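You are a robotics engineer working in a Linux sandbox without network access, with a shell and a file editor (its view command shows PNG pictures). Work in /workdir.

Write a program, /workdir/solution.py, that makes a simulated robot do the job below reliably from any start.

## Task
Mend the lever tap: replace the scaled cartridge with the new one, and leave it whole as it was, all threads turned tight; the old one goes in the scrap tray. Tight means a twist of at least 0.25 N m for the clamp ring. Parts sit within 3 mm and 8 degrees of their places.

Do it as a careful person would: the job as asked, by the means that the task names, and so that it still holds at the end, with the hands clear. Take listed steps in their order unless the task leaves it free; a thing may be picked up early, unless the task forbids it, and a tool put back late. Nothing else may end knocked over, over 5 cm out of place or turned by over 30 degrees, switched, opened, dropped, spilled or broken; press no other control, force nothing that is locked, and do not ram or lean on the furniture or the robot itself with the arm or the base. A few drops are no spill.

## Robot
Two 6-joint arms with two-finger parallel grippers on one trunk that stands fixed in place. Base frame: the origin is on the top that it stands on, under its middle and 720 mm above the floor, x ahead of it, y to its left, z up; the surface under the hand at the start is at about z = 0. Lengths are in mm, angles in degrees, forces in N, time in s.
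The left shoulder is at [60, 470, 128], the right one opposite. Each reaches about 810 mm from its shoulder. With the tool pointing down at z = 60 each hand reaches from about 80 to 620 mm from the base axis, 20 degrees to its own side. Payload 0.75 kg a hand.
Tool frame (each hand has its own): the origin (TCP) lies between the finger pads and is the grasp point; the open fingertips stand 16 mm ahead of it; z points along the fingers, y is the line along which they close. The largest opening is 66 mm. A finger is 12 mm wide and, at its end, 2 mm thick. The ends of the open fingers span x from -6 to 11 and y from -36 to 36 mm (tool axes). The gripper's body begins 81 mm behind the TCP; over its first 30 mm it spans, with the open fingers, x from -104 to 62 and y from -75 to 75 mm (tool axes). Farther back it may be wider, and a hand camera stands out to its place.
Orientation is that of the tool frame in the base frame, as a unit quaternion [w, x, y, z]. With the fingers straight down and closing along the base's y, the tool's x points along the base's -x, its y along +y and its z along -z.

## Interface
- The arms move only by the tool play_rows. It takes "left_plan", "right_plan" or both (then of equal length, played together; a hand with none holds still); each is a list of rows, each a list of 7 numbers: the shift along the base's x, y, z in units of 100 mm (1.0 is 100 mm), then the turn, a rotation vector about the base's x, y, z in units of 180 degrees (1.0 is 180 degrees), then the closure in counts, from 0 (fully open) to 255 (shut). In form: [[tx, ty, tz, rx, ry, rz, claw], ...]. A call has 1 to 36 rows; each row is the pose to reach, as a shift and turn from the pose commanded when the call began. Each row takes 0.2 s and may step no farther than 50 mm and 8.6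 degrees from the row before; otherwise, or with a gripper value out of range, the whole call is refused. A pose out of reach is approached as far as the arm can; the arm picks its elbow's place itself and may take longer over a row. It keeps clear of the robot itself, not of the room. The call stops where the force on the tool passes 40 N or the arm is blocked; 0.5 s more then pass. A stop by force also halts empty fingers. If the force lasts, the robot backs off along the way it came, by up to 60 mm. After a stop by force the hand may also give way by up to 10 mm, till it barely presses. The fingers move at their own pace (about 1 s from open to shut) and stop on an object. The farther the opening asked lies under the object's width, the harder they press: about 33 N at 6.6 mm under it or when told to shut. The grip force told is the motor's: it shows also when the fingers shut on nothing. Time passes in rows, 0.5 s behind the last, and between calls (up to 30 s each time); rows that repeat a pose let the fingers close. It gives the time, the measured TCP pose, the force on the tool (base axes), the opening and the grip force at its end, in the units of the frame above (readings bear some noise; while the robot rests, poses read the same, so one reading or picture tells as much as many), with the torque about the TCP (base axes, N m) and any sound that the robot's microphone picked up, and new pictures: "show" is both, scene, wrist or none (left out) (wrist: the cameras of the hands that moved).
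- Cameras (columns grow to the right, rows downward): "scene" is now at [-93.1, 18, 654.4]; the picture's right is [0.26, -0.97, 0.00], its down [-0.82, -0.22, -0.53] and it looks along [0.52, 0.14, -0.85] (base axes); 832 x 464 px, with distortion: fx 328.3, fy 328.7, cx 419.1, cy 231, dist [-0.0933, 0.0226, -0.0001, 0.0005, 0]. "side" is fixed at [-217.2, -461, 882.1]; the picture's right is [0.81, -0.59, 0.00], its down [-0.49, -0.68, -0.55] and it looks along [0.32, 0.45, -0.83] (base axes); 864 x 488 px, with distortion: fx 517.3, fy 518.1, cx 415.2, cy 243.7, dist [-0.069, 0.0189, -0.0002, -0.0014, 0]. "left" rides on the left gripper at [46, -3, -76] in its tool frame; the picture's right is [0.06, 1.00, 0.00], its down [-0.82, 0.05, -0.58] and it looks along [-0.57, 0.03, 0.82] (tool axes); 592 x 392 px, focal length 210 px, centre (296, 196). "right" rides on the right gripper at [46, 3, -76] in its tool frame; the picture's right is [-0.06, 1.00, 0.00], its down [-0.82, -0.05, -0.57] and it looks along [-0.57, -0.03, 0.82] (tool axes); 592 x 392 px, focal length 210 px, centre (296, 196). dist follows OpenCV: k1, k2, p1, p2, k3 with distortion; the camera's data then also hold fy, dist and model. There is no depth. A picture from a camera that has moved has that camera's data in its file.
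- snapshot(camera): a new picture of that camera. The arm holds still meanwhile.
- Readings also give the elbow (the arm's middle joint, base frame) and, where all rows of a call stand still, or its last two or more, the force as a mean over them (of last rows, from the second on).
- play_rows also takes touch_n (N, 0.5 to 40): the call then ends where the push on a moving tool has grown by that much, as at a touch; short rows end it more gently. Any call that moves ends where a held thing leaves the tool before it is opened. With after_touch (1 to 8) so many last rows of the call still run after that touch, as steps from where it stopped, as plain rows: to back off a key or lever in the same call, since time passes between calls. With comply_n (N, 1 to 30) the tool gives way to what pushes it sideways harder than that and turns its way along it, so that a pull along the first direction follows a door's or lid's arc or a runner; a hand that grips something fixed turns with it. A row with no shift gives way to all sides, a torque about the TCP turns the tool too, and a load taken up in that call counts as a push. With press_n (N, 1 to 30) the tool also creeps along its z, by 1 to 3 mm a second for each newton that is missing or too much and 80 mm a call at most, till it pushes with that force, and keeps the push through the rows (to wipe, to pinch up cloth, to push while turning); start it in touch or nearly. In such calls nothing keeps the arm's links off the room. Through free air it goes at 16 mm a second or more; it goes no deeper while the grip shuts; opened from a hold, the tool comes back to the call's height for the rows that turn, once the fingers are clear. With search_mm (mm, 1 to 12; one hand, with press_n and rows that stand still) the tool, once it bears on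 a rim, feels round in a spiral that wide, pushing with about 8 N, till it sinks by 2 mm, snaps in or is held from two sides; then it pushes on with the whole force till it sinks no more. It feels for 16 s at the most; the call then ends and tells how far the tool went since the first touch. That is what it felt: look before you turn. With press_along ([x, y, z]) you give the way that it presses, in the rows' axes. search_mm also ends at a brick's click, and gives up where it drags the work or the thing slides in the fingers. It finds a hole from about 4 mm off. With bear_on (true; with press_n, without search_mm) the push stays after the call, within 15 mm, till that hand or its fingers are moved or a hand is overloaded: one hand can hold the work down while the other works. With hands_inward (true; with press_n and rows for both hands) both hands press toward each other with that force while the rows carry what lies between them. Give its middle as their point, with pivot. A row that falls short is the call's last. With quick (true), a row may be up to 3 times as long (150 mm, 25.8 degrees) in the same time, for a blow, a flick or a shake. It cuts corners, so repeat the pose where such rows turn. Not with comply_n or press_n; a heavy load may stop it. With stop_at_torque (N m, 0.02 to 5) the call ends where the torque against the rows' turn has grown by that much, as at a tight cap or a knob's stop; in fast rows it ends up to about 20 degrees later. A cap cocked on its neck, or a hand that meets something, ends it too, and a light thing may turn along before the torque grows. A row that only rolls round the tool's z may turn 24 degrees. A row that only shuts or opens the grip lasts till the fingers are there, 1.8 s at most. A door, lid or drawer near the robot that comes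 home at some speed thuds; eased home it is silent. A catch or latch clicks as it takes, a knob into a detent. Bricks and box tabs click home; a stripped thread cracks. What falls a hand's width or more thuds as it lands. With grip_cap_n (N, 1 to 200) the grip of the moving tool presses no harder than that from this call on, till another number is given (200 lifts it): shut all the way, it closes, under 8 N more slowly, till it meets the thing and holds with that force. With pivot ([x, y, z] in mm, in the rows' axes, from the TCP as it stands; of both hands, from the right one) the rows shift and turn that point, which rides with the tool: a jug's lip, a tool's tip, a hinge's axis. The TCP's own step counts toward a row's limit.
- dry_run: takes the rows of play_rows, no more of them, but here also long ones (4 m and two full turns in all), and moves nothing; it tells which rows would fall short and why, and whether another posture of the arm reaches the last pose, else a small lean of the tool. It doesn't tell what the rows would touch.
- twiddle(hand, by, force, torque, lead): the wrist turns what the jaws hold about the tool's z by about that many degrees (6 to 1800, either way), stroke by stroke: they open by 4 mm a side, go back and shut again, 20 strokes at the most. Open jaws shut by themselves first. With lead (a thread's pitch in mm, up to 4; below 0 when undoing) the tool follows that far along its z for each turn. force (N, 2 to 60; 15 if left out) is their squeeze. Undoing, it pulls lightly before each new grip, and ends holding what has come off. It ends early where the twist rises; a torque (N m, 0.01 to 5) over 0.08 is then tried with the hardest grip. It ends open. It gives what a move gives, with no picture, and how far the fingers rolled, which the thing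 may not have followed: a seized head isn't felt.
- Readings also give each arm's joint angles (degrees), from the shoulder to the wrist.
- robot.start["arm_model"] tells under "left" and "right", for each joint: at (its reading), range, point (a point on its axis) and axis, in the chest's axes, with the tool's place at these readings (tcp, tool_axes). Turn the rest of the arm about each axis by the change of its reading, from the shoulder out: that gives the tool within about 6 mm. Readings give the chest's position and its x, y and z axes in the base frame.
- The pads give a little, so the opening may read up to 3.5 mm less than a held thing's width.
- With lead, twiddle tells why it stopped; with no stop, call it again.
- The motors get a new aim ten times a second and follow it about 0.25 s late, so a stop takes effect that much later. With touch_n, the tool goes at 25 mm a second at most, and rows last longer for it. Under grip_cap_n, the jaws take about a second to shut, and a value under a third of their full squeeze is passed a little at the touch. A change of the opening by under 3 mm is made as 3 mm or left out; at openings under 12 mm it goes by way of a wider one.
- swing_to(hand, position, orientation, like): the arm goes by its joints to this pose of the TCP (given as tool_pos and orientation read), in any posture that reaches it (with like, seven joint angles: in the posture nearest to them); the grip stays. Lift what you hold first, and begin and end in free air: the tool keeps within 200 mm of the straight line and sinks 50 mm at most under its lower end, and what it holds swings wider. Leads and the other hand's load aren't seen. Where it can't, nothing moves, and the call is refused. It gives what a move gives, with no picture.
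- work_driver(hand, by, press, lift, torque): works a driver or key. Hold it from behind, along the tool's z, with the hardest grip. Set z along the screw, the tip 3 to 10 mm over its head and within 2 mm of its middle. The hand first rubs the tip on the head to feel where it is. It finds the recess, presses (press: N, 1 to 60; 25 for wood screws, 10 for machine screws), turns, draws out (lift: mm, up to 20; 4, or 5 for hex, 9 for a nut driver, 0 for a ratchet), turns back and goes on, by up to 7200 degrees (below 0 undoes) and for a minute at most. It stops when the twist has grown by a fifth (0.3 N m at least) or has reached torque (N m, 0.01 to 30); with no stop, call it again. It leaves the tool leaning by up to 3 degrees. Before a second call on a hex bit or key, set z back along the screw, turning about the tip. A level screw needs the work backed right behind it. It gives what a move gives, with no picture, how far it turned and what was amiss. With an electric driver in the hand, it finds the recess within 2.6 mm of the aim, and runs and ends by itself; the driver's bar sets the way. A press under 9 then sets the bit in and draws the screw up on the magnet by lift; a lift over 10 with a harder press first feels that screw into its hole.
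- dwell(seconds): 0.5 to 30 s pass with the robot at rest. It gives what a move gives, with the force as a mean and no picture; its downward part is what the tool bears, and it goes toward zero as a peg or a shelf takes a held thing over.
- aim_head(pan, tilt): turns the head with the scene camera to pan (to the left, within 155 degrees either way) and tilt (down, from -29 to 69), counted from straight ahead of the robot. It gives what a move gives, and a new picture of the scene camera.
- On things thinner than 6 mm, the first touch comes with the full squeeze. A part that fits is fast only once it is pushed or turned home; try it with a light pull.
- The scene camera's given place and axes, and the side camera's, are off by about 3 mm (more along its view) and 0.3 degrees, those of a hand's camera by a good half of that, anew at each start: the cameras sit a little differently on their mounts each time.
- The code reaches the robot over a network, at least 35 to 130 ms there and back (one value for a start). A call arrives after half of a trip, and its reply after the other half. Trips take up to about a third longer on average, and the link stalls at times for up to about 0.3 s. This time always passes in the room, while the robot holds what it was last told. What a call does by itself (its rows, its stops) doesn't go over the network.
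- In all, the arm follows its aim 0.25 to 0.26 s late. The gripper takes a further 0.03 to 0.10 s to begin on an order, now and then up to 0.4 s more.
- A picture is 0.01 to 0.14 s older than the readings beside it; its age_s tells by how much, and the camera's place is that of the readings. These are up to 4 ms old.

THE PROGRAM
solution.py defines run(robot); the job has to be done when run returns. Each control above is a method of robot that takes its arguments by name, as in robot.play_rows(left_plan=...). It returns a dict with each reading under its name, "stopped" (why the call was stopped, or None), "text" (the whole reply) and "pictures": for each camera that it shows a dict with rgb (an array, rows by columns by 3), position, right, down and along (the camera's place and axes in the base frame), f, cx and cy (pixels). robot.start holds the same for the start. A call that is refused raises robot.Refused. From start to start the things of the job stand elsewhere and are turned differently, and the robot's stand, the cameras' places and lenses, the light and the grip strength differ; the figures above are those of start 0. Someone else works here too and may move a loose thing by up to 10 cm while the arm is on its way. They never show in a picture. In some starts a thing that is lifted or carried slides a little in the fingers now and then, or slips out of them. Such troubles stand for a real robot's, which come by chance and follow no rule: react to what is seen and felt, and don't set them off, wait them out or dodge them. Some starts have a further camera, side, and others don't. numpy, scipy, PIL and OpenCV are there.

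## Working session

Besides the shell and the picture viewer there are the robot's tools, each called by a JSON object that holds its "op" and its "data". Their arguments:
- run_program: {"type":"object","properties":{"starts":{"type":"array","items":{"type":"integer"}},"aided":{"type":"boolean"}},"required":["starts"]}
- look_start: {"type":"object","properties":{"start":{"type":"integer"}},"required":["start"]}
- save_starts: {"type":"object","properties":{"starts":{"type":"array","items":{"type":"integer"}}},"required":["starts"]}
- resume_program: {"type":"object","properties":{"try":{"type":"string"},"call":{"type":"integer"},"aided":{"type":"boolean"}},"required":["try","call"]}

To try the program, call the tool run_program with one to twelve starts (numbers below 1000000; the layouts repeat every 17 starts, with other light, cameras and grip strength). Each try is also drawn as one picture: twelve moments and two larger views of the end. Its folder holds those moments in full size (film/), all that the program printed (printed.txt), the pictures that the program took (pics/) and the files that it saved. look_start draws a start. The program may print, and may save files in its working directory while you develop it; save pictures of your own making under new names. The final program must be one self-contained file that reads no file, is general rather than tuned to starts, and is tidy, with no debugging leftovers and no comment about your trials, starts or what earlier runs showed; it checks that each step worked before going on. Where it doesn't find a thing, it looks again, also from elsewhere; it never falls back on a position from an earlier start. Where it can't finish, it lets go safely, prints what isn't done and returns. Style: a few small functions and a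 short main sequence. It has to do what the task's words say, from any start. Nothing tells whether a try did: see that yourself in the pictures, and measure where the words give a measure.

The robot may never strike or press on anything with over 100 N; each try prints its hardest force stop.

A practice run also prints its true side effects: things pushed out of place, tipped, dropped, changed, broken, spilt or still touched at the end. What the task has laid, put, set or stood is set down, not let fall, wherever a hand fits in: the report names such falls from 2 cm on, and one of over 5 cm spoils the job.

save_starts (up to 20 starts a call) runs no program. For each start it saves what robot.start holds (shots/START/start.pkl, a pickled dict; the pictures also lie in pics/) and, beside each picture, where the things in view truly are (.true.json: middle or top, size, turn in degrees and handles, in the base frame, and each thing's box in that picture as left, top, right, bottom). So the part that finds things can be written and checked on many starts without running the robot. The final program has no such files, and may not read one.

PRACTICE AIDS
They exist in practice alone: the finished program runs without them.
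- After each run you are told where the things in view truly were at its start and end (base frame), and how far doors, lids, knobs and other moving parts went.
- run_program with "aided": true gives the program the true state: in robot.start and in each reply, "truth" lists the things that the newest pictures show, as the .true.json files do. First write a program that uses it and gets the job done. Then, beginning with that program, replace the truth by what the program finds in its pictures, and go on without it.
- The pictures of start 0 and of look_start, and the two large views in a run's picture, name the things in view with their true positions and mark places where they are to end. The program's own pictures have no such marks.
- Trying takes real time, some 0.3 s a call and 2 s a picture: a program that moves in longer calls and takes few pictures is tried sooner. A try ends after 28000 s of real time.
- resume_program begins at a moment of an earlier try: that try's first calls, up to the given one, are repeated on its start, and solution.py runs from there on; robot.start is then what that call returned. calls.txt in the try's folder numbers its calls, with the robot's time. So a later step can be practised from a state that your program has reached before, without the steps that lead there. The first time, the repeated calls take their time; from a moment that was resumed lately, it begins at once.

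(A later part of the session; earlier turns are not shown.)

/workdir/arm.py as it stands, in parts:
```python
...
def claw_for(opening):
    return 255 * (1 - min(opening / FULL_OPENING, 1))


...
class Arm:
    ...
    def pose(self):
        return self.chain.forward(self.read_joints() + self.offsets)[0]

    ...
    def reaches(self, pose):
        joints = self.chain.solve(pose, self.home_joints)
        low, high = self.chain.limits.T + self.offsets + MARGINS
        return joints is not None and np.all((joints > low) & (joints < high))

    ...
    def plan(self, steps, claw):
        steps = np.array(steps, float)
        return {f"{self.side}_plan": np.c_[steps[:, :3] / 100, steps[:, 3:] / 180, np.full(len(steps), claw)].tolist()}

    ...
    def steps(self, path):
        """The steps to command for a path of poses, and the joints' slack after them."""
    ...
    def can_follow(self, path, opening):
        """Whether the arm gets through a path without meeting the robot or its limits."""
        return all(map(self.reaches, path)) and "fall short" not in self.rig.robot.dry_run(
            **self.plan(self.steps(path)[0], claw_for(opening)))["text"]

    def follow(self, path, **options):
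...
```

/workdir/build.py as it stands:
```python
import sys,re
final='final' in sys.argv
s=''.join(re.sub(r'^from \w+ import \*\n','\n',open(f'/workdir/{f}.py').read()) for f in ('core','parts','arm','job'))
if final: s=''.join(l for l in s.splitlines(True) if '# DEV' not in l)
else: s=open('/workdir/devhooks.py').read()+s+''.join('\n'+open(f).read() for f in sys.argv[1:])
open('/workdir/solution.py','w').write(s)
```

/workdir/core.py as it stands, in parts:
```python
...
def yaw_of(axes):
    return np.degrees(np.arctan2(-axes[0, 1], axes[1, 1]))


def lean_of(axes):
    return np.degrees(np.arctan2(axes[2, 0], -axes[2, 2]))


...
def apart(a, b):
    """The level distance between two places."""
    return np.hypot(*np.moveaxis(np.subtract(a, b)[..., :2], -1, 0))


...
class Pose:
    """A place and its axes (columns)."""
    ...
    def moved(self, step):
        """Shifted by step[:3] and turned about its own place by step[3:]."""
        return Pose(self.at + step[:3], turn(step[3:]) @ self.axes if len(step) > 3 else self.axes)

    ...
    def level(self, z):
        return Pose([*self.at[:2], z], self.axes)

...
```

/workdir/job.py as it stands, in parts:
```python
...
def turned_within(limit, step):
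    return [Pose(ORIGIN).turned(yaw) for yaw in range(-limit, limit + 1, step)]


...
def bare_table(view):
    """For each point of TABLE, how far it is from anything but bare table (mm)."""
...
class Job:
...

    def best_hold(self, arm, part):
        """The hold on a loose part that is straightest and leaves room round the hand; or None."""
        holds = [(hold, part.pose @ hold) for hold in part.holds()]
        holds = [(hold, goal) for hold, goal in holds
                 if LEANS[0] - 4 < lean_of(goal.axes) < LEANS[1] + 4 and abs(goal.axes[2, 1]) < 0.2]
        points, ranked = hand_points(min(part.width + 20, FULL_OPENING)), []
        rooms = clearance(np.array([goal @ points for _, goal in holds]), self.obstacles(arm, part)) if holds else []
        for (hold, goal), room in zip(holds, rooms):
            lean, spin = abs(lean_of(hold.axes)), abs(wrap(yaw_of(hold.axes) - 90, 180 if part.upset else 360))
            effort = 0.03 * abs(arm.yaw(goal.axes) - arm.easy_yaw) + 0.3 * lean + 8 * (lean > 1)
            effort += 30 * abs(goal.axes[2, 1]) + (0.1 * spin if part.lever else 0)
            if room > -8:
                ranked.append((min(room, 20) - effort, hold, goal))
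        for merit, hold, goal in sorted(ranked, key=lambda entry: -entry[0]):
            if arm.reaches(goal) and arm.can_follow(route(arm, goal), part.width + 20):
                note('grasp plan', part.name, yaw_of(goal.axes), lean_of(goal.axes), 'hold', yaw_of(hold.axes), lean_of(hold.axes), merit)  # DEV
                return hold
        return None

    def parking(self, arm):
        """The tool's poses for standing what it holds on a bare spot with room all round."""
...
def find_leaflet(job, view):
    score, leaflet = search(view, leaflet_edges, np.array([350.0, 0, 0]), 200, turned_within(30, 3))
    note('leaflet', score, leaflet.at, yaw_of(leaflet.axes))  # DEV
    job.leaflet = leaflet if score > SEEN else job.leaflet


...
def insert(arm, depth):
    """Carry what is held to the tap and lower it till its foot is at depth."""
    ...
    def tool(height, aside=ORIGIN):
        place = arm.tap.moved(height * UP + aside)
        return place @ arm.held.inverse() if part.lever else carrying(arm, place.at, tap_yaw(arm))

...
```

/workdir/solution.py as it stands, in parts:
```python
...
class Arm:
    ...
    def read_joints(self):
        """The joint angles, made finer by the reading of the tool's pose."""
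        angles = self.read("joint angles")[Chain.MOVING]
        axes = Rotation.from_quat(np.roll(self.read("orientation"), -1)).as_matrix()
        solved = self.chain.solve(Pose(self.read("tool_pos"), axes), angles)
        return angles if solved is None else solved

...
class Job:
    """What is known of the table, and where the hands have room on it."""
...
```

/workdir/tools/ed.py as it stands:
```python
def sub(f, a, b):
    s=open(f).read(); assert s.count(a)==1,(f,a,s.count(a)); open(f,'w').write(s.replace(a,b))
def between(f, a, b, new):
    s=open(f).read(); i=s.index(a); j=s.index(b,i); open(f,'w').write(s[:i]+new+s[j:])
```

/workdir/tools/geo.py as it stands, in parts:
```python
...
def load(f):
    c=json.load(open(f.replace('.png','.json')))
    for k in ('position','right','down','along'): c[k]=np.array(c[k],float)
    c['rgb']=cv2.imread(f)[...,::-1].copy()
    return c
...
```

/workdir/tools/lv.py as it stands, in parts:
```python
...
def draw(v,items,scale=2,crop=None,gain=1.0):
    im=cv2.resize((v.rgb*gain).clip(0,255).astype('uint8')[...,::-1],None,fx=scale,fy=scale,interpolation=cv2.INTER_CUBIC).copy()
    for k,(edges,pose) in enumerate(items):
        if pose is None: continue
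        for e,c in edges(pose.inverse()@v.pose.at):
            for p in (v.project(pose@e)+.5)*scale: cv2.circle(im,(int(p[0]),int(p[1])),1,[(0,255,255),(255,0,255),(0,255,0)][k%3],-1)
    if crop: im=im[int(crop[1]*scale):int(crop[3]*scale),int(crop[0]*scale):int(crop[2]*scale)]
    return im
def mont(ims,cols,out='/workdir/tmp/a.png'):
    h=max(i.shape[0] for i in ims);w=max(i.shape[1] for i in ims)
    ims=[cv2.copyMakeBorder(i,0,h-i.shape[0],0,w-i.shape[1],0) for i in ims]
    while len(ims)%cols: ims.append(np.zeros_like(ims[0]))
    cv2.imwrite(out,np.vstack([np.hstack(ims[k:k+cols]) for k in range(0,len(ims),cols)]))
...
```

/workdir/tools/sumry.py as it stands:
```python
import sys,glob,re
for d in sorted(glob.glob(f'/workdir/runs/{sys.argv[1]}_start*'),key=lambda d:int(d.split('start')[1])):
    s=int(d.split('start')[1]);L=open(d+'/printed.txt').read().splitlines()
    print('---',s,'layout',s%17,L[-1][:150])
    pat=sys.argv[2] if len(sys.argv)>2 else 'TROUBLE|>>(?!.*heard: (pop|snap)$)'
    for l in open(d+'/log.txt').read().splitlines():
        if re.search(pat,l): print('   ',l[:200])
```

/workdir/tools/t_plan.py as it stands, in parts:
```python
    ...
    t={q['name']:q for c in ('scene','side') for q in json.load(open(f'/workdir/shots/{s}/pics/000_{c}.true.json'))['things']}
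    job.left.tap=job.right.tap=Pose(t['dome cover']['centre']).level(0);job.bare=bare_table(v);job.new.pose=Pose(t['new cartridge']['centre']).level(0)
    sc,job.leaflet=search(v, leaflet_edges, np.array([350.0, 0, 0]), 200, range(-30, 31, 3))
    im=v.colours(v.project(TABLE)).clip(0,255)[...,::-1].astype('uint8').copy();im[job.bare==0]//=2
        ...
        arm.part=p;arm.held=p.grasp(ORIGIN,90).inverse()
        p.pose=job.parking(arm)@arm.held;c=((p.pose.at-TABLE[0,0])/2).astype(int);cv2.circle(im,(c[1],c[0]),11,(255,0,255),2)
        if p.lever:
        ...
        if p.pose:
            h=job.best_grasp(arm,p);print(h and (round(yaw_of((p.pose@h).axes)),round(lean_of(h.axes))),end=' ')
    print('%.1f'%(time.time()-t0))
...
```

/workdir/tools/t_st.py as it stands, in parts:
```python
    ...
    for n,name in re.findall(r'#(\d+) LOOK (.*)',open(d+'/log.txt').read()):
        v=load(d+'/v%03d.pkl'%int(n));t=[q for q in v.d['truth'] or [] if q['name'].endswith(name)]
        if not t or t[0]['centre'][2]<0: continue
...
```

```bash
cd /workdir && python3 - <<'E'
import sys; sys.path.insert(0,'tools')
from ed import *
f='tools/t_plan.py'
sub(f,'range(-30, 31, 3))','turned_within(30, 3))')
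sub(f,'job.parking(arm)@arm.held','job.parking(arm)[-1]@arm.held')
sub(f,'best_grasp','best_hold')
sub(f,"job.bare=bare_table(v);","job.bare=bare_table(v);job.tray=Pose(t[[k for k in t if 'tray' in k][0]]['centre']).level(0);")
E
time python3 tools/t_plan.py
```

```text
0 0.87 (90, 0) (90, 0) (60, 0) (90, 0) 7.4
1 0.95 (130, 0) (90, 0) (-150, 0) (-50, 0) 4.3
2 0.86 (90, 0) (90, 0) (60, 0) (150, 0) 7.3
3 0.89 (90, 0) (90, 0) (60, 0) (40, 0) 6.3
4 0.83 (90, 0) (90, 0) (60, 0) (70, 0) 5.1
5 0.92 (90, 0) (45, 0) (60, 0) (90, 0) 3.1
6 0.87 (90, 0) (90, 0) (60, 0) (90, 0) 4.5
7 0.88 (90, 0) (90, 0) (60, 0) (70, 0) 5.5
8 0.82 (90, 0) (90, 0) (60, 0) (90, 0) 8.1
9 0.79 Traceback (most recent call last):
  File "/workdir/tools/t_plan.py", line 16, in <module>
    p.pose=job.parking(arm)[-1]@arm.held;c=((p.pose.at-TABLE[0,0])/2).astype(int);cv2.circle(im,(c[1],c[0]),11,(255,0,255),2)
           ~~~~~~~~~~~^^^^^
  File "/workdir/solution.py", line 929, in parking
    raise Trouble(f"there is no room on the table for the {part.name}")
solution.Trouble: there is no room on the table for the handle

real	1m37.745s
user	1m37.618s
sys	0m0.272s
```

View /workdir/tmp/a.png

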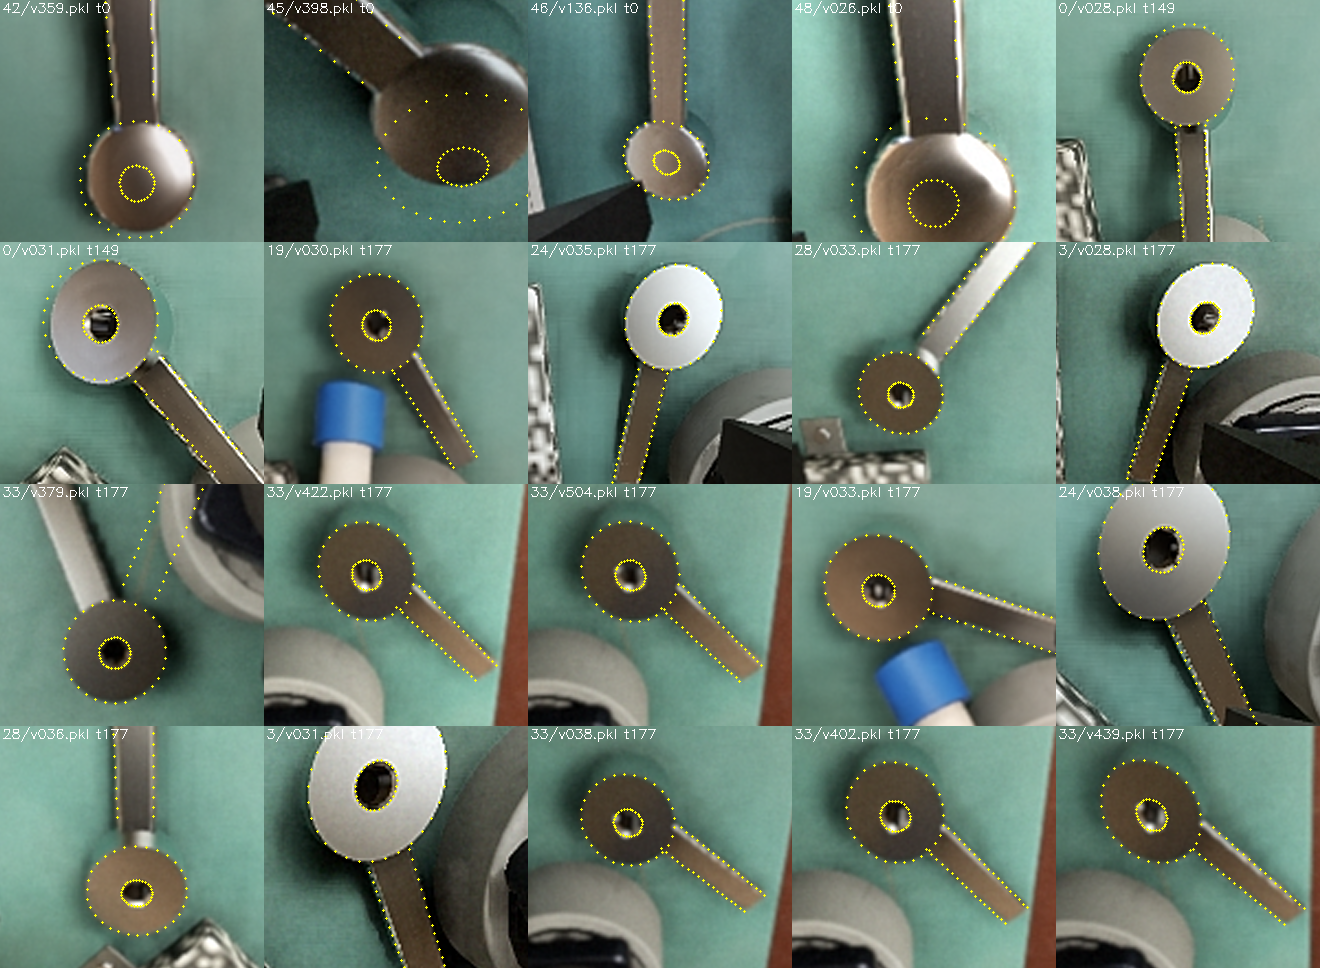

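```bash
cd /workdir && python3 - <<'E'
import sys; sys.path.insert(0,'tools')
from ed import *
f='tools/t_plan.py'
sub(f,'        p.pose=job.parking(arm)[-1]@arm.held;',"        try: p.pose=job.parking(arm)[-1]@arm.held\n        except Trouble: print('NOROOM',p.name,end=' ');continue\n        ")
E
time python3 tools/t_plan.py
```

```text
0 0.87 (90, 0) (90, 0) (60, 0) (90, 0) 6.2
1 0.95 (130, 0) (90, 0) (-150, 0) (-50, 0) 4.6
2 0.86 (90, 0) (90, 0) (60, 0) (150, 0) 7.0
3 0.89 (90, 0) (90, 0) (60, 0) (40, 0) 7.1
4 0.83 (90, 0) (90, 0) (60, 0) (70, 0) 5.2
5 0.92 (90, 0) (45, 0) (60, 0) (90, 0) 3.3
6 0.87 (90, 0) (90, 0) (60, 0) (90, 0) 4.3
7 0.88 (90, 0) (90, 0) (60, 0) (70, 0) 5.1
8 0.82 (90, 0) (90, 0) (60, 0) (90, 0) 7.3
9 0.79 NOROOM handle NOROOM dome cover NOROOM clamp ring None 14.1
10 0.92 (90, 0) (90, 0) (120, 0) (10, 0) 3.6
11 0.88 (90, 0) (90, 0) (60, 0) (90, 0) 6.9
12 0.93 NOROOM handle NOROOM dome cover NOROOM clamp ring None 10.2
13 0.94 (90, 0) (90, 0) (120, 0) (90, 0) 7.0
14 0.90 (90, 0) (90, 0) (60, 0) (90, 0) 6.3
15 0.82 (90, 0) (90, 0) (60, 0) (90, 0) 6.0Traceback (most recent call last):
  File "/workdir/tools/t_plan.py", line 10, in <module>
    job.left.tap=job.right.tap=Pose(t['dome cover']['centre']).level(0);job.bare=bare_table(v);job.tray=Pose(t[[k for k in t if 'tray' in k][0]]['centre']).level(0);job.new.pose=Pose(t['new cartridge']['centre']).level(0)
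                                                                                                               ~~~~~~~~~~~~~~~~~~~~~~~~~~~~~^^^
IndexError: list index out of range

real	2m48.978s
user	2m48.814s
sys	0m0.344s
```

View /workdir/tmp/a.png

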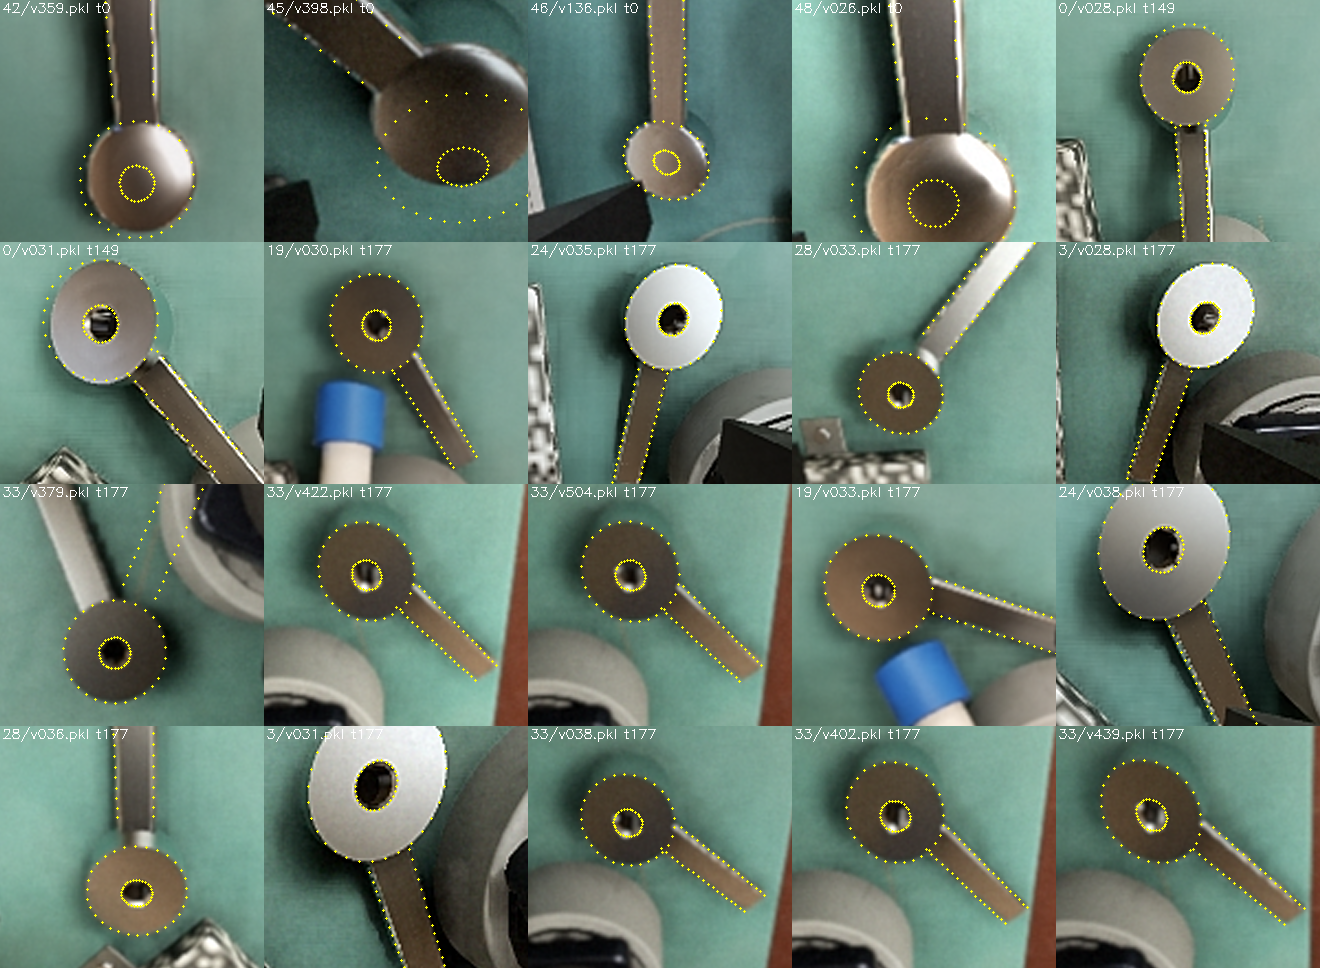

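```bash
cd /workdir && cat > tools/q.py <<'E'
import sys,pickle,json,time,os;sys.path.insert(0,'/workdir');os.chdir('/workdir/tmp')
from solution import *
class X:
    Refused=Exception
    def dry_run(s,**k): return dict(text='ok')
for s in range(17):
    x=X();x.start=d=pickle.load(open(f'/workdir/shots/{s}/start.pkl','rb'));job=Job(x)
    print(s,*[(a.read_joints().round(),a.home_joints.round()) for a in (job.right,job.left)])
print(job.right.chain.limits.T)
E
python3 tools/q.py
```

```text
0 (array([ 49.,  -4.,  80.,   0., 105.,  49.]), array([ 21., -30., 108.,  -0., 102., -69.])) (array([ 61.,  33.,  26.,  -0., 122.,  61.]), array([ 21., -30., 108.,  -0., 102., -69.]))
1 (array([ 60.,  18.,  52.,   0., 112.,  60.]), array([ 21., -30., 108.,  -0., 102., -69.])) (array([ 60.,   9.,  64.,   0., 108.,  59.]), array([ 21., -30., 108.,  -0., 102., -69.]))
2 (array([ -0., -19.,  91.,  -0., 109.,   0.]), array([ 21., -30., 108.,  -0., 102., -69.])) (array([ 37.,  -5.,  81.,  -0., 105.,  37.]), array([ 21., -30., 108.,  -0., 102., -69.]))
3 (array([ 50.,   8.,  65.,   0., 108.,  50.]), array([ 21., -30., 108.,  -0., 102., -69.])) (array([ 60.,  16.,  55.,   0., 111.,  60.]), array([ 21., -30., 108.,  -0., 102., -69.]))
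4 (array([ 49.,  -2.,  72.,   0., 111.,  49.]), array([ 21., -30., 108.,  -0., 102., -69.])) (array([  0., -19.,  91.,  -0., 109.,  -0.]), array([ 21., -30., 108.,  -0., 102., -69.]))
5 (array([ 49.,  -4.,  73.,   0., 112.,  49.]), array([ 21., -30., 108.,  -0., 102., -69.])) (array([ -0., -18.,  88.,  -0., 111.,  -0.]), array([ 21., -30., 108.,  -0., 102., -69.]))
6 (array([ 60.,  10.,  63.,  -0., 108.,  59.]), array([ 21., -30., 108.,  -0., 102., -69.])) (array([ 61.,  31.,  29.,  -0., 121.,  61.]), array([ 21., -30., 108.,  -0., 102., -69.]))
7 (array([ 60.,   9.,  64.,  -0., 108.,  59.]), array([ 21., -30., 108.,  -0., 102., -69.])) (array([ 61.,  30.,  32.,  -0., 120.,  61.]), array([ 21., -30., 108.,  -0., 102., -69.]))
8 (array([ 61.,  29.,  33.,   0., 119.,  61.]), array([ 21., -30., 108.,  -0., 102., -69.])) (array([ 49.,  -2.,  78.,  -0., 105.,  49.]), array([ 21., -30., 108.,  -0., 102., -69.]))
9 (array([ 62.,  37.,  19.,  -0., 126.,  61.]), array([ 21., -30., 108.,  -0., 102., -69.])) (array([ 50.,   5.,  70.,   0., 107.,  49.]), array([ 21., -30., 108.,  -0., 102., -69.]))
10 (array([ 25.,  -7.,  83.,  -0., 105.,  24.]), array([ 21., -30., 108.,  -0., 102., -69.])) (array([  0., -19.,  91.,  -0., 109.,   0.]), array([ 21., -30., 108.,  -0., 102., -69.]))
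11 (array([ 60.,  10.,  63.,   0., 108.,  59.]), array([ 21., -30., 108.,  -0., 102., -69.])) (array([ 61.,  22.,  44.,  -0., 115.,  60.]), array([ 21., -30., 108.,  -0., 102., -69.]))
12 (array([ 62.,  35.,  21.,  -0., 124.,  61.]), array([ 21., -30., 108.,  -0., 102., -69.])) (array([ 49.,  -2.,  78.,   0., 105.,  49.]), array([ 21., -30., 108.,  -0., 102., -69.]))
13 (array([ 60.,  15.,  56.,   0., 111.,  60.]), array([ 21., -30., 108.,  -0., 102., -69.])) (array([ 60.,  16.,  53.,   0., 111.,  60.]), array([ 21., -30., 108.,  -0., 102., -69.]))
14 (array([ 60.,   9.,  64.,   0., 108.,  59.]), array([ 21., -30., 108.,  -0., 102., -69.])) (array([ 60.,  20.,  47.,   0., 114.,  60.]), array([ 21., -30., 108.,  -0., 102., -69.]))
15 (array([ 50.,  10.,  58.,   0., 113.,  50.]), array([ 21., -30., 108.,  -0., 102., -69.])) (array([ 61.,  27.,  36.,  -0., 118.,  61.]), array([ 21., -30., 108.,  -0., 102., -69.]))
16 (array([ 23., -15.,  76.,  -0., 120.,  23.]), array([ 21., -30., 108.,  -0., 102., -69.])) (array([ -0., -19.,  91.,  -0., 109.,  -0.]), array([ 21., -30., 108.,  -0., 102., -69.]))
[[-175. -104.    2. -175. -105. -175.]
 [ 175.   70.  178.  175.  126.  175.]]
```

```bash
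cd /workdir && python3 - <<'E'
import sys; sys.path.insert(0,'tools')
from ed import *
sub('arm.py','''        return all(map(self.reaches, path)) and "fall short" not in self.rig.robot.dry_run(
            **self.plan(self.steps(path)[0], claw_for(opening)))["text"]
''','''        here = self.pose().at
        if not all(self.reaches(pose) for pose in [*path[-1:], *path] if pose is path[-1] or apart(pose.at, here) > 1):
            return False
        return "fall short" not in self.rig.robot.dry_run(**self.plan(self.steps(path)[0], claw_for(opening)))["text"]
''')
sub('arm.py','for pose in [*path[-1:], *path] if pose is path[-1] or apart(pose.at, here) > 1)','for pose in path if apart(pose.at, here) > 1)')
f='tools/t_plan.py'
sub(f,"Pose(t[[k for k in t if 'tray' in k][0]]['centre']).level(0)","job.left.tap.moved([15,260,0])")
E
python3 build.py; time python3 tools/t_plan.py
```

```text
0 0.87 (90, 0) (90, 0) (60, 0) (90, 0) 6.2
1 0.95 (130, 0) (90, 0) (-150, 0) (-50, 0) 4.4
2 0.86 (90, 0) (90, 0) (60, 0) (150, 0) 6.9
3 0.89 (90, 0) (90, 0) (60, 0) (40, 0) 6.6
4 0.83 (90, 0) (90, 0) (60, 0) (70, 0) 5.0
5 0.92 (90, 0) (45, 0) (60, 0) (90, 0) 3.1
6 0.87 (90, 0) (90, 0) (60, 0) (90, 0) 4.6
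7 0.88 (90, 0) (90, 0) (60, 0) (70, 0) 5.7
8 0.82 (90, 0) (90, 0) (60, 0) (90, 0) 8.2
9 0.79 (90, 0) (90, 0) (60, 0) (90, 0) 7.8
10 0.92 (90, 0) (90, 0) (120, 0) (10, 0) 3.7
11 0.88 (90, 0) (90, 0) (60, 0) (90, 0) 6.9
12 0.93 (90, 0) (90, 0) (60, 0) (-10, 0) 6.0
13 0.94 (90, 0) (90, 0) (120, 0) (90, 0) 7.2
14 0.90 (90, 0) (90, 0) (60, 0) (90, 0) 5.8
15 0.82 (90, 0) (90, 0) (60, 0) (90, 0) 5.5
16 0.94 (90, 0) (90, 0) (165, 0) (150, 0) 3.9
real	2m48.545s
user	2m48.470s
sys	0m0.304s
```

View /workdir/tmp/a.png

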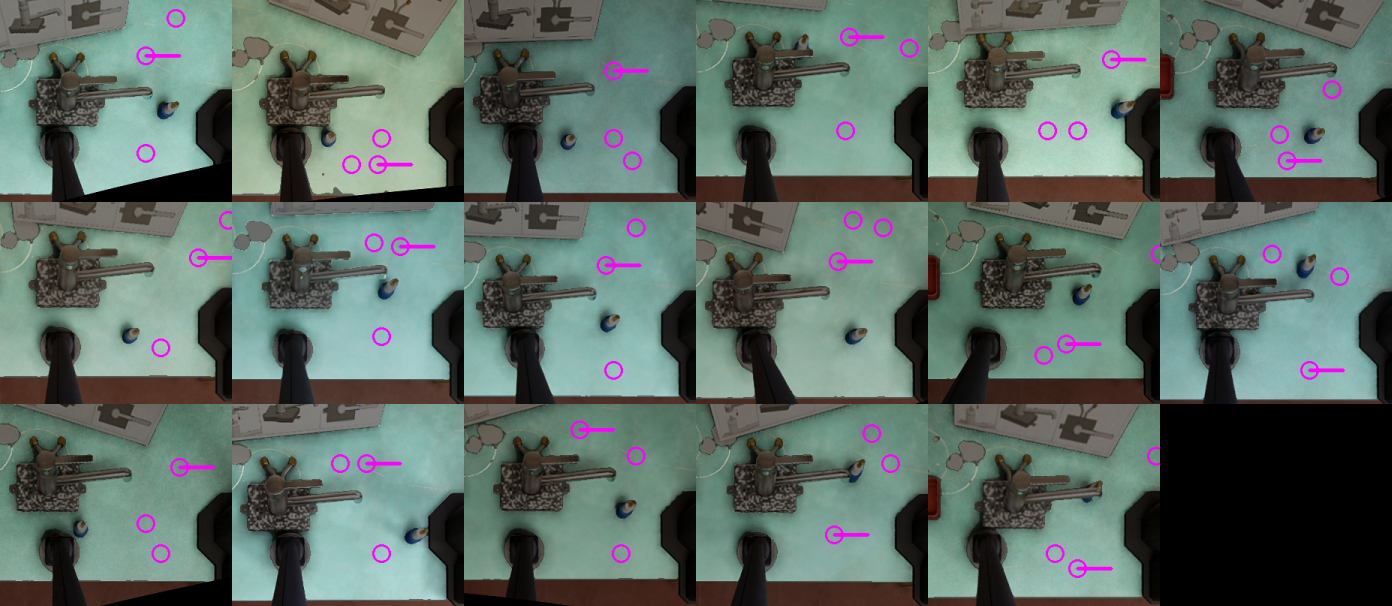

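{"op": "run_program", "data": {"starts": [33,46,25,39,42,50,51,52,53,54,55,56]}}

```text
start 33: the program ran to its end; ended at 686 s after 391 calls; force stops 0; side effects: none; picture: runs/030_start33/film.png
truly, at the start (base frame, mm): new cartridge middle [152.0, -268.0, 37.0], turned -152.0 degrees; dome cover middle [123.0, -70.0, 113.0], turned -90.0 degrees; tap handle middle [123.0, -107.0, 139.0], turned -90.0 degrees; tap scrap top [138.0, 190.0, 4.0], turned -90.0 degrees; lever tap leaflet middle [390.0, -139.0, 133.0], turned -102.0 degrees
truly, at the end (base frame, mm): new cartridge middle [123.0, -70.0, 104.0], turned 150.0 degrees; clamp ring middle [123.0, -70.0, 106.0], turned 61.0 degrees; dome cover middle [123.0, -70.0, 113.0], turned -89.0 degrees; tap handle middle [122.0, -107.0, 139.0], turned -91.0 degrees; scaled cartridge middle [137.0, 189.0, 41.0], turned -90.0 degrees; tap scrap top [138.0, 190.0, 4.0], turned -90.0 degrees; scrap tray middle [138.0, 190.0, 14.0], turned -90.0 degrees; lever tap leaflet middle [390.0, -139.0, 133.0], turned -102.0 degrees
The tap is mended.

start 46: the program ran to its end; ended at 605 s after 341 calls; force stops 1, the hardest at 40 N; side effects: none; picture: runs/030_start46/film.png
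truly, at the start (base frame, mm): new cartridge middle [62.0, -56.0, 37.0], turned 88.0 degrees; dome cover middle [173.0, 30.0, 113.0], turned -90.0 degrees; tap handle middle [173.0, -7.0, 139.0], turned -90.0 degrees; tap scrap top [188.0, 290.0, 4.0], turned -90.0 degrees; scrap tray middle [188.0, 290.0, 14.0], turned -90.0 degrees; lever tap leaflet middle [443.0, -62.0, 133.0], turned -107.0 degrees
truly, at the end (base frame, mm): 
Stopped: the right hand did not get to [327. -31.  19.]. Not done: screw the clamp ring tight, press the dome cover on, press the handle on.

start 25: the program ran to its end; ended at 1572 s after 260 calls; force stops 0; side effects: none; picture: runs/030_start25/film.png
truly, at the start (base frame, mm): new cartridge middle [71.0, -221.0, 37.0], turned -34.0 degrees; dome cover middle [123.0, 30.0, 113.0], turned -90.0 degrees; tap handle middle [123.0, -7.0, 139.0], turned -90.0 degrees; tap scrap top [138.0, 290.0, 4.0], turned -90.0 degrees; lever tap leaflet middle [405.0, 55.0, 133.0], turned -92.0 degrees; scrap tray middle [138.0, 290.0, 14.0], turned -90.0 degrees
truly, at the end (base frame, mm): new cartridge middle [71.0, -221.0, 37.0], turned -34.0 degrees; dome cover middle [123.0, 30.0, 113.0], turned -90.0 degrees; tap handle middle [60.0, -97.0, 18.0], turned -73.0 degrees; scaled cartridge middle [123.0, 30.0, 104.0], turned -90.0 degrees; tap scrap top [138.0, 290.0, 4.0], turned -90.0 degrees; scrap tray middle [138.0, 290.0, 14.0], turned -90.0 degrees; lever tap leaflet middle [405.0, 55.0, 133.0], turned -92.0 degrees
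Stopped: the handle is not to be found within reach. Not done: pull the handle off, pull the dome cover off, unscrew the clamp ring, clear the right hand, sight the tap with the left hand, scrap the old cartridge, fit the new cartridge, screw the clamp ring tight, press the dome cover on, press the handle on.

start 39: the program ran to its end; ended at 577 s after 353 calls; force stops 0; side effects: none; picture: runs/030_start39/film.png
truly, at the start (base frame, mm): new cartridge middle [35.0, -240.0, 37.0], turned -94.0 degrees; dome cover middle [173.0, -70.0, 113.0], turned -90.0 degrees; tap handle middle [173.0, -107.0, 139.0], turned -90.0 degrees; tap scrap top [188.0, 190.0, 4.0], turned -90.0 degrees; lever tap leaflet middle [427.0, -179.0, 133.0], turned -108.0 degrees
truly, at the end (base frame, mm): new cartridge middle [173.0, -70.0, 104.0], turned -23.0 degrees; clamp ring middle [173.0, -70.0, 106.0], turned 61.0 degrees; dome cover middle [173.0, -70.0, 113.0], turned -101.0 degrees; tap handle middle [172.0, -107.0, 139.0], turned -91.0 degrees; scaled cartridge middle [187.0, 189.0, 41.0], turned -83.0 degrees; tap scrap top [188.0, 190.0, 4.0], turned -90.0 degrees; lever tap leaflet middle [427.0, -179.0, 133.0], turned -108.0 degrees; scrap tray middle [188.0, 190.0, 14.0], turned -90.0 degrees
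The tap is mended.

start 42: the program ran to its end; ended at 910 s after 488 calls; force stops 0; side effects: none; picture: runs/030_start42/film.png
truly, at the start (base frame, mm): new cartridge middle [71.0, -221.0, 37.0], turned -34.0 degrees; dome cover middle [123.0, 30.0, 113.0], turned -90.0 degrees; tap handle middle [123.0, -7.0, 139.0], turned -90.0 degrees; tap scrap top [138.0, 290.0, 4.0], turned -90.0 degrees; lever tap leaflet middle [405.0, 55.0, 133.0], turned -92.0 degrees; scrap tray middle [138.0, 290.0, 14.0], turned -90.0 degrees
truly, at the end (base frame, mm): new cartridge middle [123.0, 30.0, 104.0], turned -34.0 degrees; dome cover middle [123.0, 30.0, 113.0], turned -82.0 degrees; tap handle middle [122.0, -7.0, 139.0], turned -91.0 degrees; scaled cartridge middle [137.0, 291.0, 41.0], turned -80.0 degrees; tap scrap top [138.0, 290.0, 4.0], turned -90.0 degrees; scrap tray middle [138.0, 290.0, 14.0], turned -90.0 degrees; lever tap leaflet middle [411.0, 60.0, 133.0], turned -91.0 degrees
The tap is mended.

start 50: the program ran to its end; ended at 584 s after 359 calls; force stops 0; side effects: none; picture: runs/030_start50/film.png
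truly, at the start (base frame, mm): new cartridge middle [152.0, -268.0, 37.0], turned -152.0 degrees; dome cover middle [123.0, -70.0, 113.0], turned -90.0 degrees; tap handle middle [123.0, -107.0, 139.0], turned -90.0 degrees; tap scrap top [138.0, 190.0, 4.0], turned -90.0 degrees; lever tap leaflet middle [390.0, -139.0, 133.0], turned -102.0 degrees
truly, at the end (base frame, mm): new cartridge middle [123.0, -70.0, 104.0], turned 150.0 degrees; clamp ring middle [123.0, -70.0, 106.0], turned 62.0 degrees; dome cover middle [123.0, -70.0, 113.0], turned -91.0 degrees; tap handle middle [122.0, -107.0, 139.0], turned -91.0 degrees; scaled cartridge middle [138.0, 186.0, 41.0], turned -90.0 degrees; tap scrap top [138.0, 190.0, 4.0], turned -90.0 degrees; lever tap leaflet middle [390.0, -139.0, 133.0], turned -102.0 degrees; scrap tray middle [138.0, 190.0, 14.0], turned -90.0 degrees
The tap is mended.

start 51: the program ran to its end; ended at 623 s after 368 calls; force stops 0; side effects: none; picture: runs/030_start51/film.png
truly, at the start (base frame, mm): new cartridge middle [101.0, -281.0, 37.0], turned 159.0 degrees; dome cover middle [123.0, -20.0, 113.0], turned -90.0 degrees; tap handle middle [123.0, -57.0, 139.0], turned -90.0 degrees; tap scrap top [138.0, 240.0, 4.0], turned -90.0 degrees; lever tap leaflet middle [383.0, 50.0, 133.0], turned -79.0 degrees; scrap tray middle [138.0, 240.0, 14.0], turned -90.0 degrees
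truly, at the end (base frame, mm): new cartridge middle [123.0, -20.0, 104.0], turned 153.0 degrees; clamp ring middle [123.0, -20.0, 106.0], turned 7.0 degrees; dome cover middle [123.0, -20.0, 113.0], turned -104.0 degrees; tap handle middle [122.0, -57.0, 139.0], turned -92.0 degrees; scaled cartridge middle [135.0, 240.0, 41.0], turned -84.0 degrees; tap scrap top [138.0, 240.0, 4.0], turned -90.0 degrees; scrap tray middle [138.0, 240.0, 14.0], turned -90.0 degrees; lever tap leaflet middle [383.0, 50.0, 133.0], turned -79.0 degrees
The tap is mended.

start 52: the program ran to its end; ended at 622 s after 378 calls; force stops 0; side effects: none; picture: runs/030_start52/film.png
truly, at the start (base frame, mm): new cartridge middle [25.0, -99.0, 37.0], turned 123.0 degrees; dome cover middle [123.0, -20.0, 113.0], turned -90.0 degrees; tap handle middle [123.0, -57.0, 139.0], turned -90.0 degrees; tap scrap top [138.0, 240.0, 4.0], turned -90.0 degrees; lever tap leaflet middle [408.0, -171.0, 133.0], turned -110.0 degrees; scrap tray middle [138.0, 240.0, 14.0], turned -90.0 degrees
truly, at the end (base frame, mm): new cartridge middle [123.0, -20.0, 104.0], turned -99.0 degrees; clamp ring middle [123.0, -20.0, 106.0], turned 60.0 degrees; dome cover middle [123.0, -20.0, 113.0], turned -92.0 degrees; tap handle middle [122.0, -57.0, 139.0], turned -91.0 degrees; scaled cartridge middle [135.0, 239.0, 41.0], turned -89.0 degrees; tap scrap top [138.0, 240.0, 4.0], turned -90.0 degrees; scrap tray middle [138.0, 240.0, 14.0], turned -90.0 degrees; lever tap leaflet middle [408.0, -171.0, 133.0], turned -110.0 degrees
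The tap is mended.

start 53: the program ran to its end; ended at 2094 s after 557 calls; force stops 0; side effects: none; picture: runs/030_start53/film.png
truly, at the start (base frame, mm): new cartridge middle [13.0, -119.0, 37.0], turned -159.0 degrees; dome cover middle [123.0, 30.0, 113.0], turned -90.0 degrees; tap handle middle [123.0, -7.0, 139.0], turned -90.0 degrees; tap scrap top [138.0, 290.0, 4.0], turned -90.0 degrees; lever tap leaflet middle [379.0, 25.0, 133.0], turned -88.0 degrees; scrap tray middle [138.0, 290.0, 14.0], turned -90.0 degrees
truly, at the end (base frame, mm): new cartridge middle [123.0, 30.0, 104.0], turned -122.0 degrees; clamp ring middle [123.0, 30.0, 106.0], turned -115.0 degrees; dome cover middle [123.0, 30.0, 113.0], turned -96.0 degrees; tap handle middle [356.0, -229.0, 16.0], turned -32.0 degrees; scaled cartridge middle [137.0, 290.0, 41.0], turned -82.0 degrees; tap scrap top [138.0, 290.0, 4.0], turned -90.0 degrees; scrap tray middle [138.0, 290.0, 14.0], turned -90.0 degrees; lever tap leaflet middle [379.0, 26.0, 133.0], turned -88.0 degrees
Stopped: the handle is not to be found within reach. Not done: press the handle on.

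start 54: the program ran to its end; ended at 616 s after 369 calls; force stops 0; side effects: none; picture: runs/030_start54/film.png
truly, at the start (base frame, mm): new cartridge middle [256.0, -117.0, 37.0], turned 107.0 degrees; dome cover middle [173.0, -20.0, 113.0], turned -90.0 degrees; tap handle middle [173.0, -57.0, 139.0], turned -90.0 degrees; tap scrap top [188.0, 240.0, 4.0], turned -90.0 degrees; lever tap leaflet middle [483.0, 18.0, 133.0], turned -96.0 degrees; scrap tray middle [188.0, 240.0, 14.0], turned -90.0 degrees
truly, at the end (base frame, mm): new cartridge middle [173.0, -20.0, 104.0], turned 158.0 degrees; clamp ring middle [173.0, -20.0, 106.0], turned -38.0 degrees; dome cover middle [173.0, -20.0, 113.0], turned -98.0 degrees; tap handle middle [172.0, -57.0, 139.0], turned -91.0 degrees; scaled cartridge middle [187.0, 237.0, 41.0], turned -88.0 degrees; tap scrap top [188.0, 240.0, 4.0], turned -90.0 degrees; scrap tray middle [188.0, 240.0, 14.0], turned -90.0 degrees
The tap is mended.

start 55: the program ran to its end; ended at 621 s after 402 calls; force stops 0; side effects: none; picture: runs/030_start55/film.png
truly, at the start (base frame, mm): new cartridge middle [102.0, -348.0, 37.0], turned 30.0 degrees; dome cover middle [173.0, -20.0, 113.0], turned -90.0 degrees; tap handle middle [173.0, -57.0, 139.0], turned -90.0 degrees; tap scrap top [188.0, 240.0, 4.0], turned -90.0 degrees; lever tap leaflet middle [419.0, -133.0, 133.0], turned -86.0 degrees; scrap tray middle [188.0, 240.0, 14.0], turned -90.0 degrees
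truly, at the end (base frame, mm): new cartridge middle [173.0, -20.0, 104.0], turned 51.0 degrees; clamp ring middle [173.0, -20.0, 106.0], turned 62.0 degrees; dome cover middle [173.0, -20.0, 113.0], turned -91.0 degrees; tap handle middle [172.0, -57.0, 139.0], turned -91.0 degrees; scaled cartridge middle [188.0, 241.0, 41.0], turned -89.0 degrees; tap scrap top [188.0, 240.0, 4.0], turned -90.0 degrees; scrap tray middle [188.0, 240.0, 14.0], turned -90.0 degrees; lever tap leaflet middle [419.0, -133.0, 133.0], turned -86.0 degrees
The tap is mended.

start 56: the program ran to its end; ended at 579 s after 333 calls; force stops 0; side effects: none; picture: runs/030_start56/film.png
truly, at the start (base frame, mm): new cartridge middle [35.0, -240.0, 37.0], turned -94.0 degrees; dome cover middle [173.0, -70.0, 113.0], turned -90.0 degrees; tap handle middle [173.0, -107.0, 139.0], turned -90.0 degrees; tap scrap top [188.0, 190.0, 4.0], turned -90.0 degrees; lever tap leaflet middle [427.0, -179.0, 133.0], turned -108.0 degrees
truly, at the end (base frame, mm): new cartridge middle [173.0, -70.0, 104.0], turned -164.0 degrees; dome cover middle [173.0, -70.0, 113.0], turned -109.0 degrees; tap handle middle [172.0, -107.0, 139.0], turned -91.0 degrees; scaled cartridge middle [187.0, 190.0, 41.0], turned -86.0 degrees; tap scrap top [188.0, 190.0, 4.0], turned -90.0 degrees; lever tap leaflet middle [427.0, -179.0, 133.0], turned -108.0 degrees; scrap tray middle [188.0, 190.0, 14.0], turned -90.0 degrees
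The tap is mended.
```

```bash
cd /workdir; python3 tools/sumry.py 030 | cut -c1-170 | awk '{c[$2$3$4$5$6]++; if (c[$2$3$4$5$6]<12) print}' | head -90
```

```text
--- 25 layout 8 Stopped: the handle is not to be found within reach. Not done: pull the handle off, pull the dome cover off, unscrew the clamp ring, clear the right h
    #26   >> [130.7 31.3 197.6] stopped in row 4 (right hand): the held thing left the tool
    #26 TROUBLE the handle slipped out of the fingers
    #84   >> [39.7 -61.4 61.6] right hand out of reach, approached as far as the arm can: row 19 (row 19: the arm would meet the robot's body; short by 9.0 mm and 0.0 deg
    #99 TROUBLE the handle is not to be found within reach
    #177 TROUBLE the handle is not to be found within reach
    #257 TROUBLE the handle is not to be found within reach
--- 33 layout 16 The tap is mended.
--- 39 layout 5 The tap is mended.
--- 42 layout 8 The tap is mended.
    #122   >> [130.7 2.7 197.5] stopped in row 4 (right hand): the held thing left the tool
    #122 TROUBLE the clamp ring slipped out of the fingers
    #144 TROUBLE the fingers missed the clamp ring's flats
    #196 TROUBLE the clamp ring is not to be found within reach
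--- 46 layout 12 Stopped: the right hand did not get to [327. -31.  19.]. Not done: screw the clamp ring tight, press the dome cover on, press the handle on.
    #131   >> [205.3 -138.9 199.5] heard: thud | stopped in row 11 (right hand): the held thing left the tool
    #131 TROUBLE the clamp ring slipped out of the fingers
    #139   >> [160.1 -142.2 77.9] stopped in row 21 (right hand): the force on the tool passed its limit at 40 N (the readings are from after the stop)
    #139 TROUBLE the right hand met something on its way
    #273   >> [335.1 -37.5 16.2] stopped in row 3 (right hand): the arm was blocked (hand on something outside)
    #273 TROUBLE the right hand did not get to [327. -31.  18.]
    #294   >> [335.5 -37.2 16.1] stopped in row 3 (right hand): the arm was blocked (hand on something outside)
    #294 TROUBLE the right hand did not get to [327. -31.  19.]
    #315   >> [335.8 -36.1 18.1] stopped in row 3 (right hand): the arm was blocked (hand on something outside)
    #315 TROUBLE the right hand did not get to [327. -31.  19.]
    #337   >> [335.4 -37.0 16.5] stopped in row 3 (right hand): the arm was blocked (hand on something outside)
    #337 TROUBLE the right hand did not get to [327. -31.  19.]
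--- 50 layout 16 The tap is mended.
--- 51 layout 0 The tap is mended.
--- 52 layout 1 The tap is mended.
--- 53 layout 2 Stopped: the handle is not to be found within reach. Not done: press the handle on.
    #22 TROUBLE the handle does not come off
    #389   >> [220.6 -250.1 193.7] heard: thud | stopped in row 7 (right hand): the held thing left the tool
    #389 TROUBLE the handle slipped out of the fingers
    #444 TROUBLE the handle is not to be found within reach
    #500 TROUBLE the handle is not to be found within reach
    #554 TROUBLE the handle is not to be found within reach
--- 54 layout 3 The tap is mended.
--- 55 layout 4 The tap is mended.
--- 56 layout 5 The tap is mended.
```

```bash
cd /workdir && sed -n 1,45p runs/030_start25/log.txt | cut -c1-200
```

```text
#0 == find the tap
#3 survey 0.60 [126.4 26.5 -0.0] -0.24
#3 tray 0.92 [142.6 288.3 -0.6] -0.93
#3 leaflet 0.95 [313.2 54.1 0.3] -2.32
#3 == sight the tap with the right hand
#12 cal right [-2.5 0.4 -1.7] [-0.7 0.6 -1.4 -0.9 2.1 2.9] [126.5 30.3 0.0] [[0.67, 0.64], [0.56, 0.79], [0.55, 0.65], [0.73, 0.69]]
#12 == pull the handle off
#15 inspect handle 0.61 [1.2 -0.2 -0.7] 0.67 0.00
#22 grasp handle 41.20 [0.7 -0.0 0.6 0.2 0.1 0.1]
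#23   >> [128.4 34.0 163.4] heard: pop
#23 pull handle [-0.0 -0.0 22.6] 41.2 [-0.2 -6.1 -6.2]
#25 parking handle [230.0 -216.0 18.0] 90.00 0.00 1 18.57
#26   >> [130.7 31.3 197.6] stopped in row 4 (right hand): the held thing left the tool
#26 TROUBLE the handle slipped out of the fingers
#31 inspect handle 0.40 [-0.6 -0.2 1.5] -0.58 15.06
#35 inspect handle 0.33 [-3.5 -3.9 5.2] 0.85 2.66
#37 leaflet 0.95 [313.3 54.0 0.3] -2.21
#37 newcomers [54.0 -64.0 0.0] [172.0 32.0 0.0] [184.0 -32.0 0.0]
#40 sight handle 0.47 [142.1 -12.1 40.6] 36.43 90.00
#44 sight handle 0.57 [104.1 -42.7 39.7] -8.03 90.00
#48 sight handle 0.52 [98.2 2.9 40.0] -16.64 105.20
#51 sight handle 0.44 [124.8 40.4 41.5] -177.84 90.00
#54 sight handle 0.37 [85.4 124.8 21.5] 101.48 90.00
#58 sight handle 0.37 [205.9 59.0 -0.1] -167.51 0.00
#62 sight handle 0.45 [46.9 -49.5 -1.5] 17.74 0.00
#66 sight handle 0.39 [246.8 164.4 -0.0] -118.27 0.00
#70 sight handle 0.66 [114.0 -118.3 21.9] 179.60 90.00
#74 sight handle 0.32 [173.1 -81.0 21.7] 179.61 90.00
#77 sight handle 0.63 [41.1 -61.5 26.4] 159.82 177.00
#83 grasp plan handle 89.80 -22.82 hold 70.00 160.00 -65.89
#84   >> [39.7 -61.4 61.6] right hand out of reach, approached as far as the arm can: row 19 (row 19: the arm would meet the robot's body; short by 9.0 mm and 0.0 degrees)
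#86 close handle 0.12 [-1.6 -0.1 -0.0 -0.0 0.0 -7.8]
#90 sight handle 0.54 [115.6 259.6 25.4] 176.93 90.00
#95 sight handle 0.45 [286.3 46.8 19.0] 2.42 83.76
#99 sight handle 0.56 [221.0 280.1 22.4] -178.57 90.00
#99 TROUBLE the handle is not to be found within reach
#103 inspect handle 0.44 [-0.2 0.6 -3.2] -2.44 9.63
#105 inspect handle 0.44 [-3.1 -2.8 -2.6] 0.58 11.62
#107 leaflet 0.95 [313.2 54.2 0.3] -2.27
#107 newcomers [62.0 -72.0 0.0] [172.0 32.0 0.0] [184.0 -32.0 0.0]
#111 sight handle 0.51 [149.4 -22.9 41.0] 26.98 90.00
#115 sight handle 0.57 [103.4 -39.6 39.7] -7.61 90.00
#119 sight handle 0.55 [99.4 -0.8 41.5] -11.87 90.00
#123 sight handle 0.51 [98.7 -31.3 40.4] -179.94 90.00
#127 sight handle 0.34 [176.8 122.7 21.7] -107.17 90.00
```

```bash
cd /workdir/tools && cat > vs.py <<'E'
# usage: vs.py run_dir n1 n2 ... : montage of hand views
from lv import *
d='/workdir/runs/'+sys.argv[1];ims=[]
for n in sys.argv[2:]:
    v=load(d+'/v%03d.pkl'%int(n));im=draw(v,[],0.9);cv2.putText(im,'%s %s y%d l%d'%(n,v.tool.at.round(),yaw_of(v.tool.axes),lean_of(v.tool.axes)),(2,14),0,.5,(0,255,255));ims.append(im)
mont(ims,3)
E
python3 vs.py 030_start25 35 40 62 70 77 86; ls ../runs/030_start25 ../runs/030_start25/pics | head -80 | tr '\n' ' '
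```

```text
../runs/030_start25: calls.txt film film.png log.txt moves.pkl pics printed.txt solution.py trace.txt v006.pkl v008.pkl v010.pkl v012.pkl v015.pkl v031.pkl v035.pkl v040.pkl v044.pkl v048.pkl v051.pkl v054.pkl v058.pkl v062.pkl v066.pkl v070.pkl v074.pkl v077.pkl v086.pkl v090.pkl v095.pkl v099.pkl v103.pkl v105.pkl v111.pkl v115.pkl v119.pkl v123.pkl v127.pkl v131.pkl v135.pkl v139.pkl v143.pkl v146.pkl v149.pkl v164.pkl v168.pkl v173.pkl v177.pkl v181.pkl v183.pkl v188.pkl v192.pkl v196.pkl v199.pkl v203.pkl v207.pkl v211.pkl v215.pkl v219.pkl v223.pkl v244.pkl v248.pkl v253.pkl v257.pkl  ../runs/030_start25/pics: 000_left.json 000_left.png 000_right.json 000_right.png 000_scene.json 000_scene.png 000_side.json 000_side.png 004_scene.json 004_scene.png 008_right.json 008_right.png 010_right.json 
```

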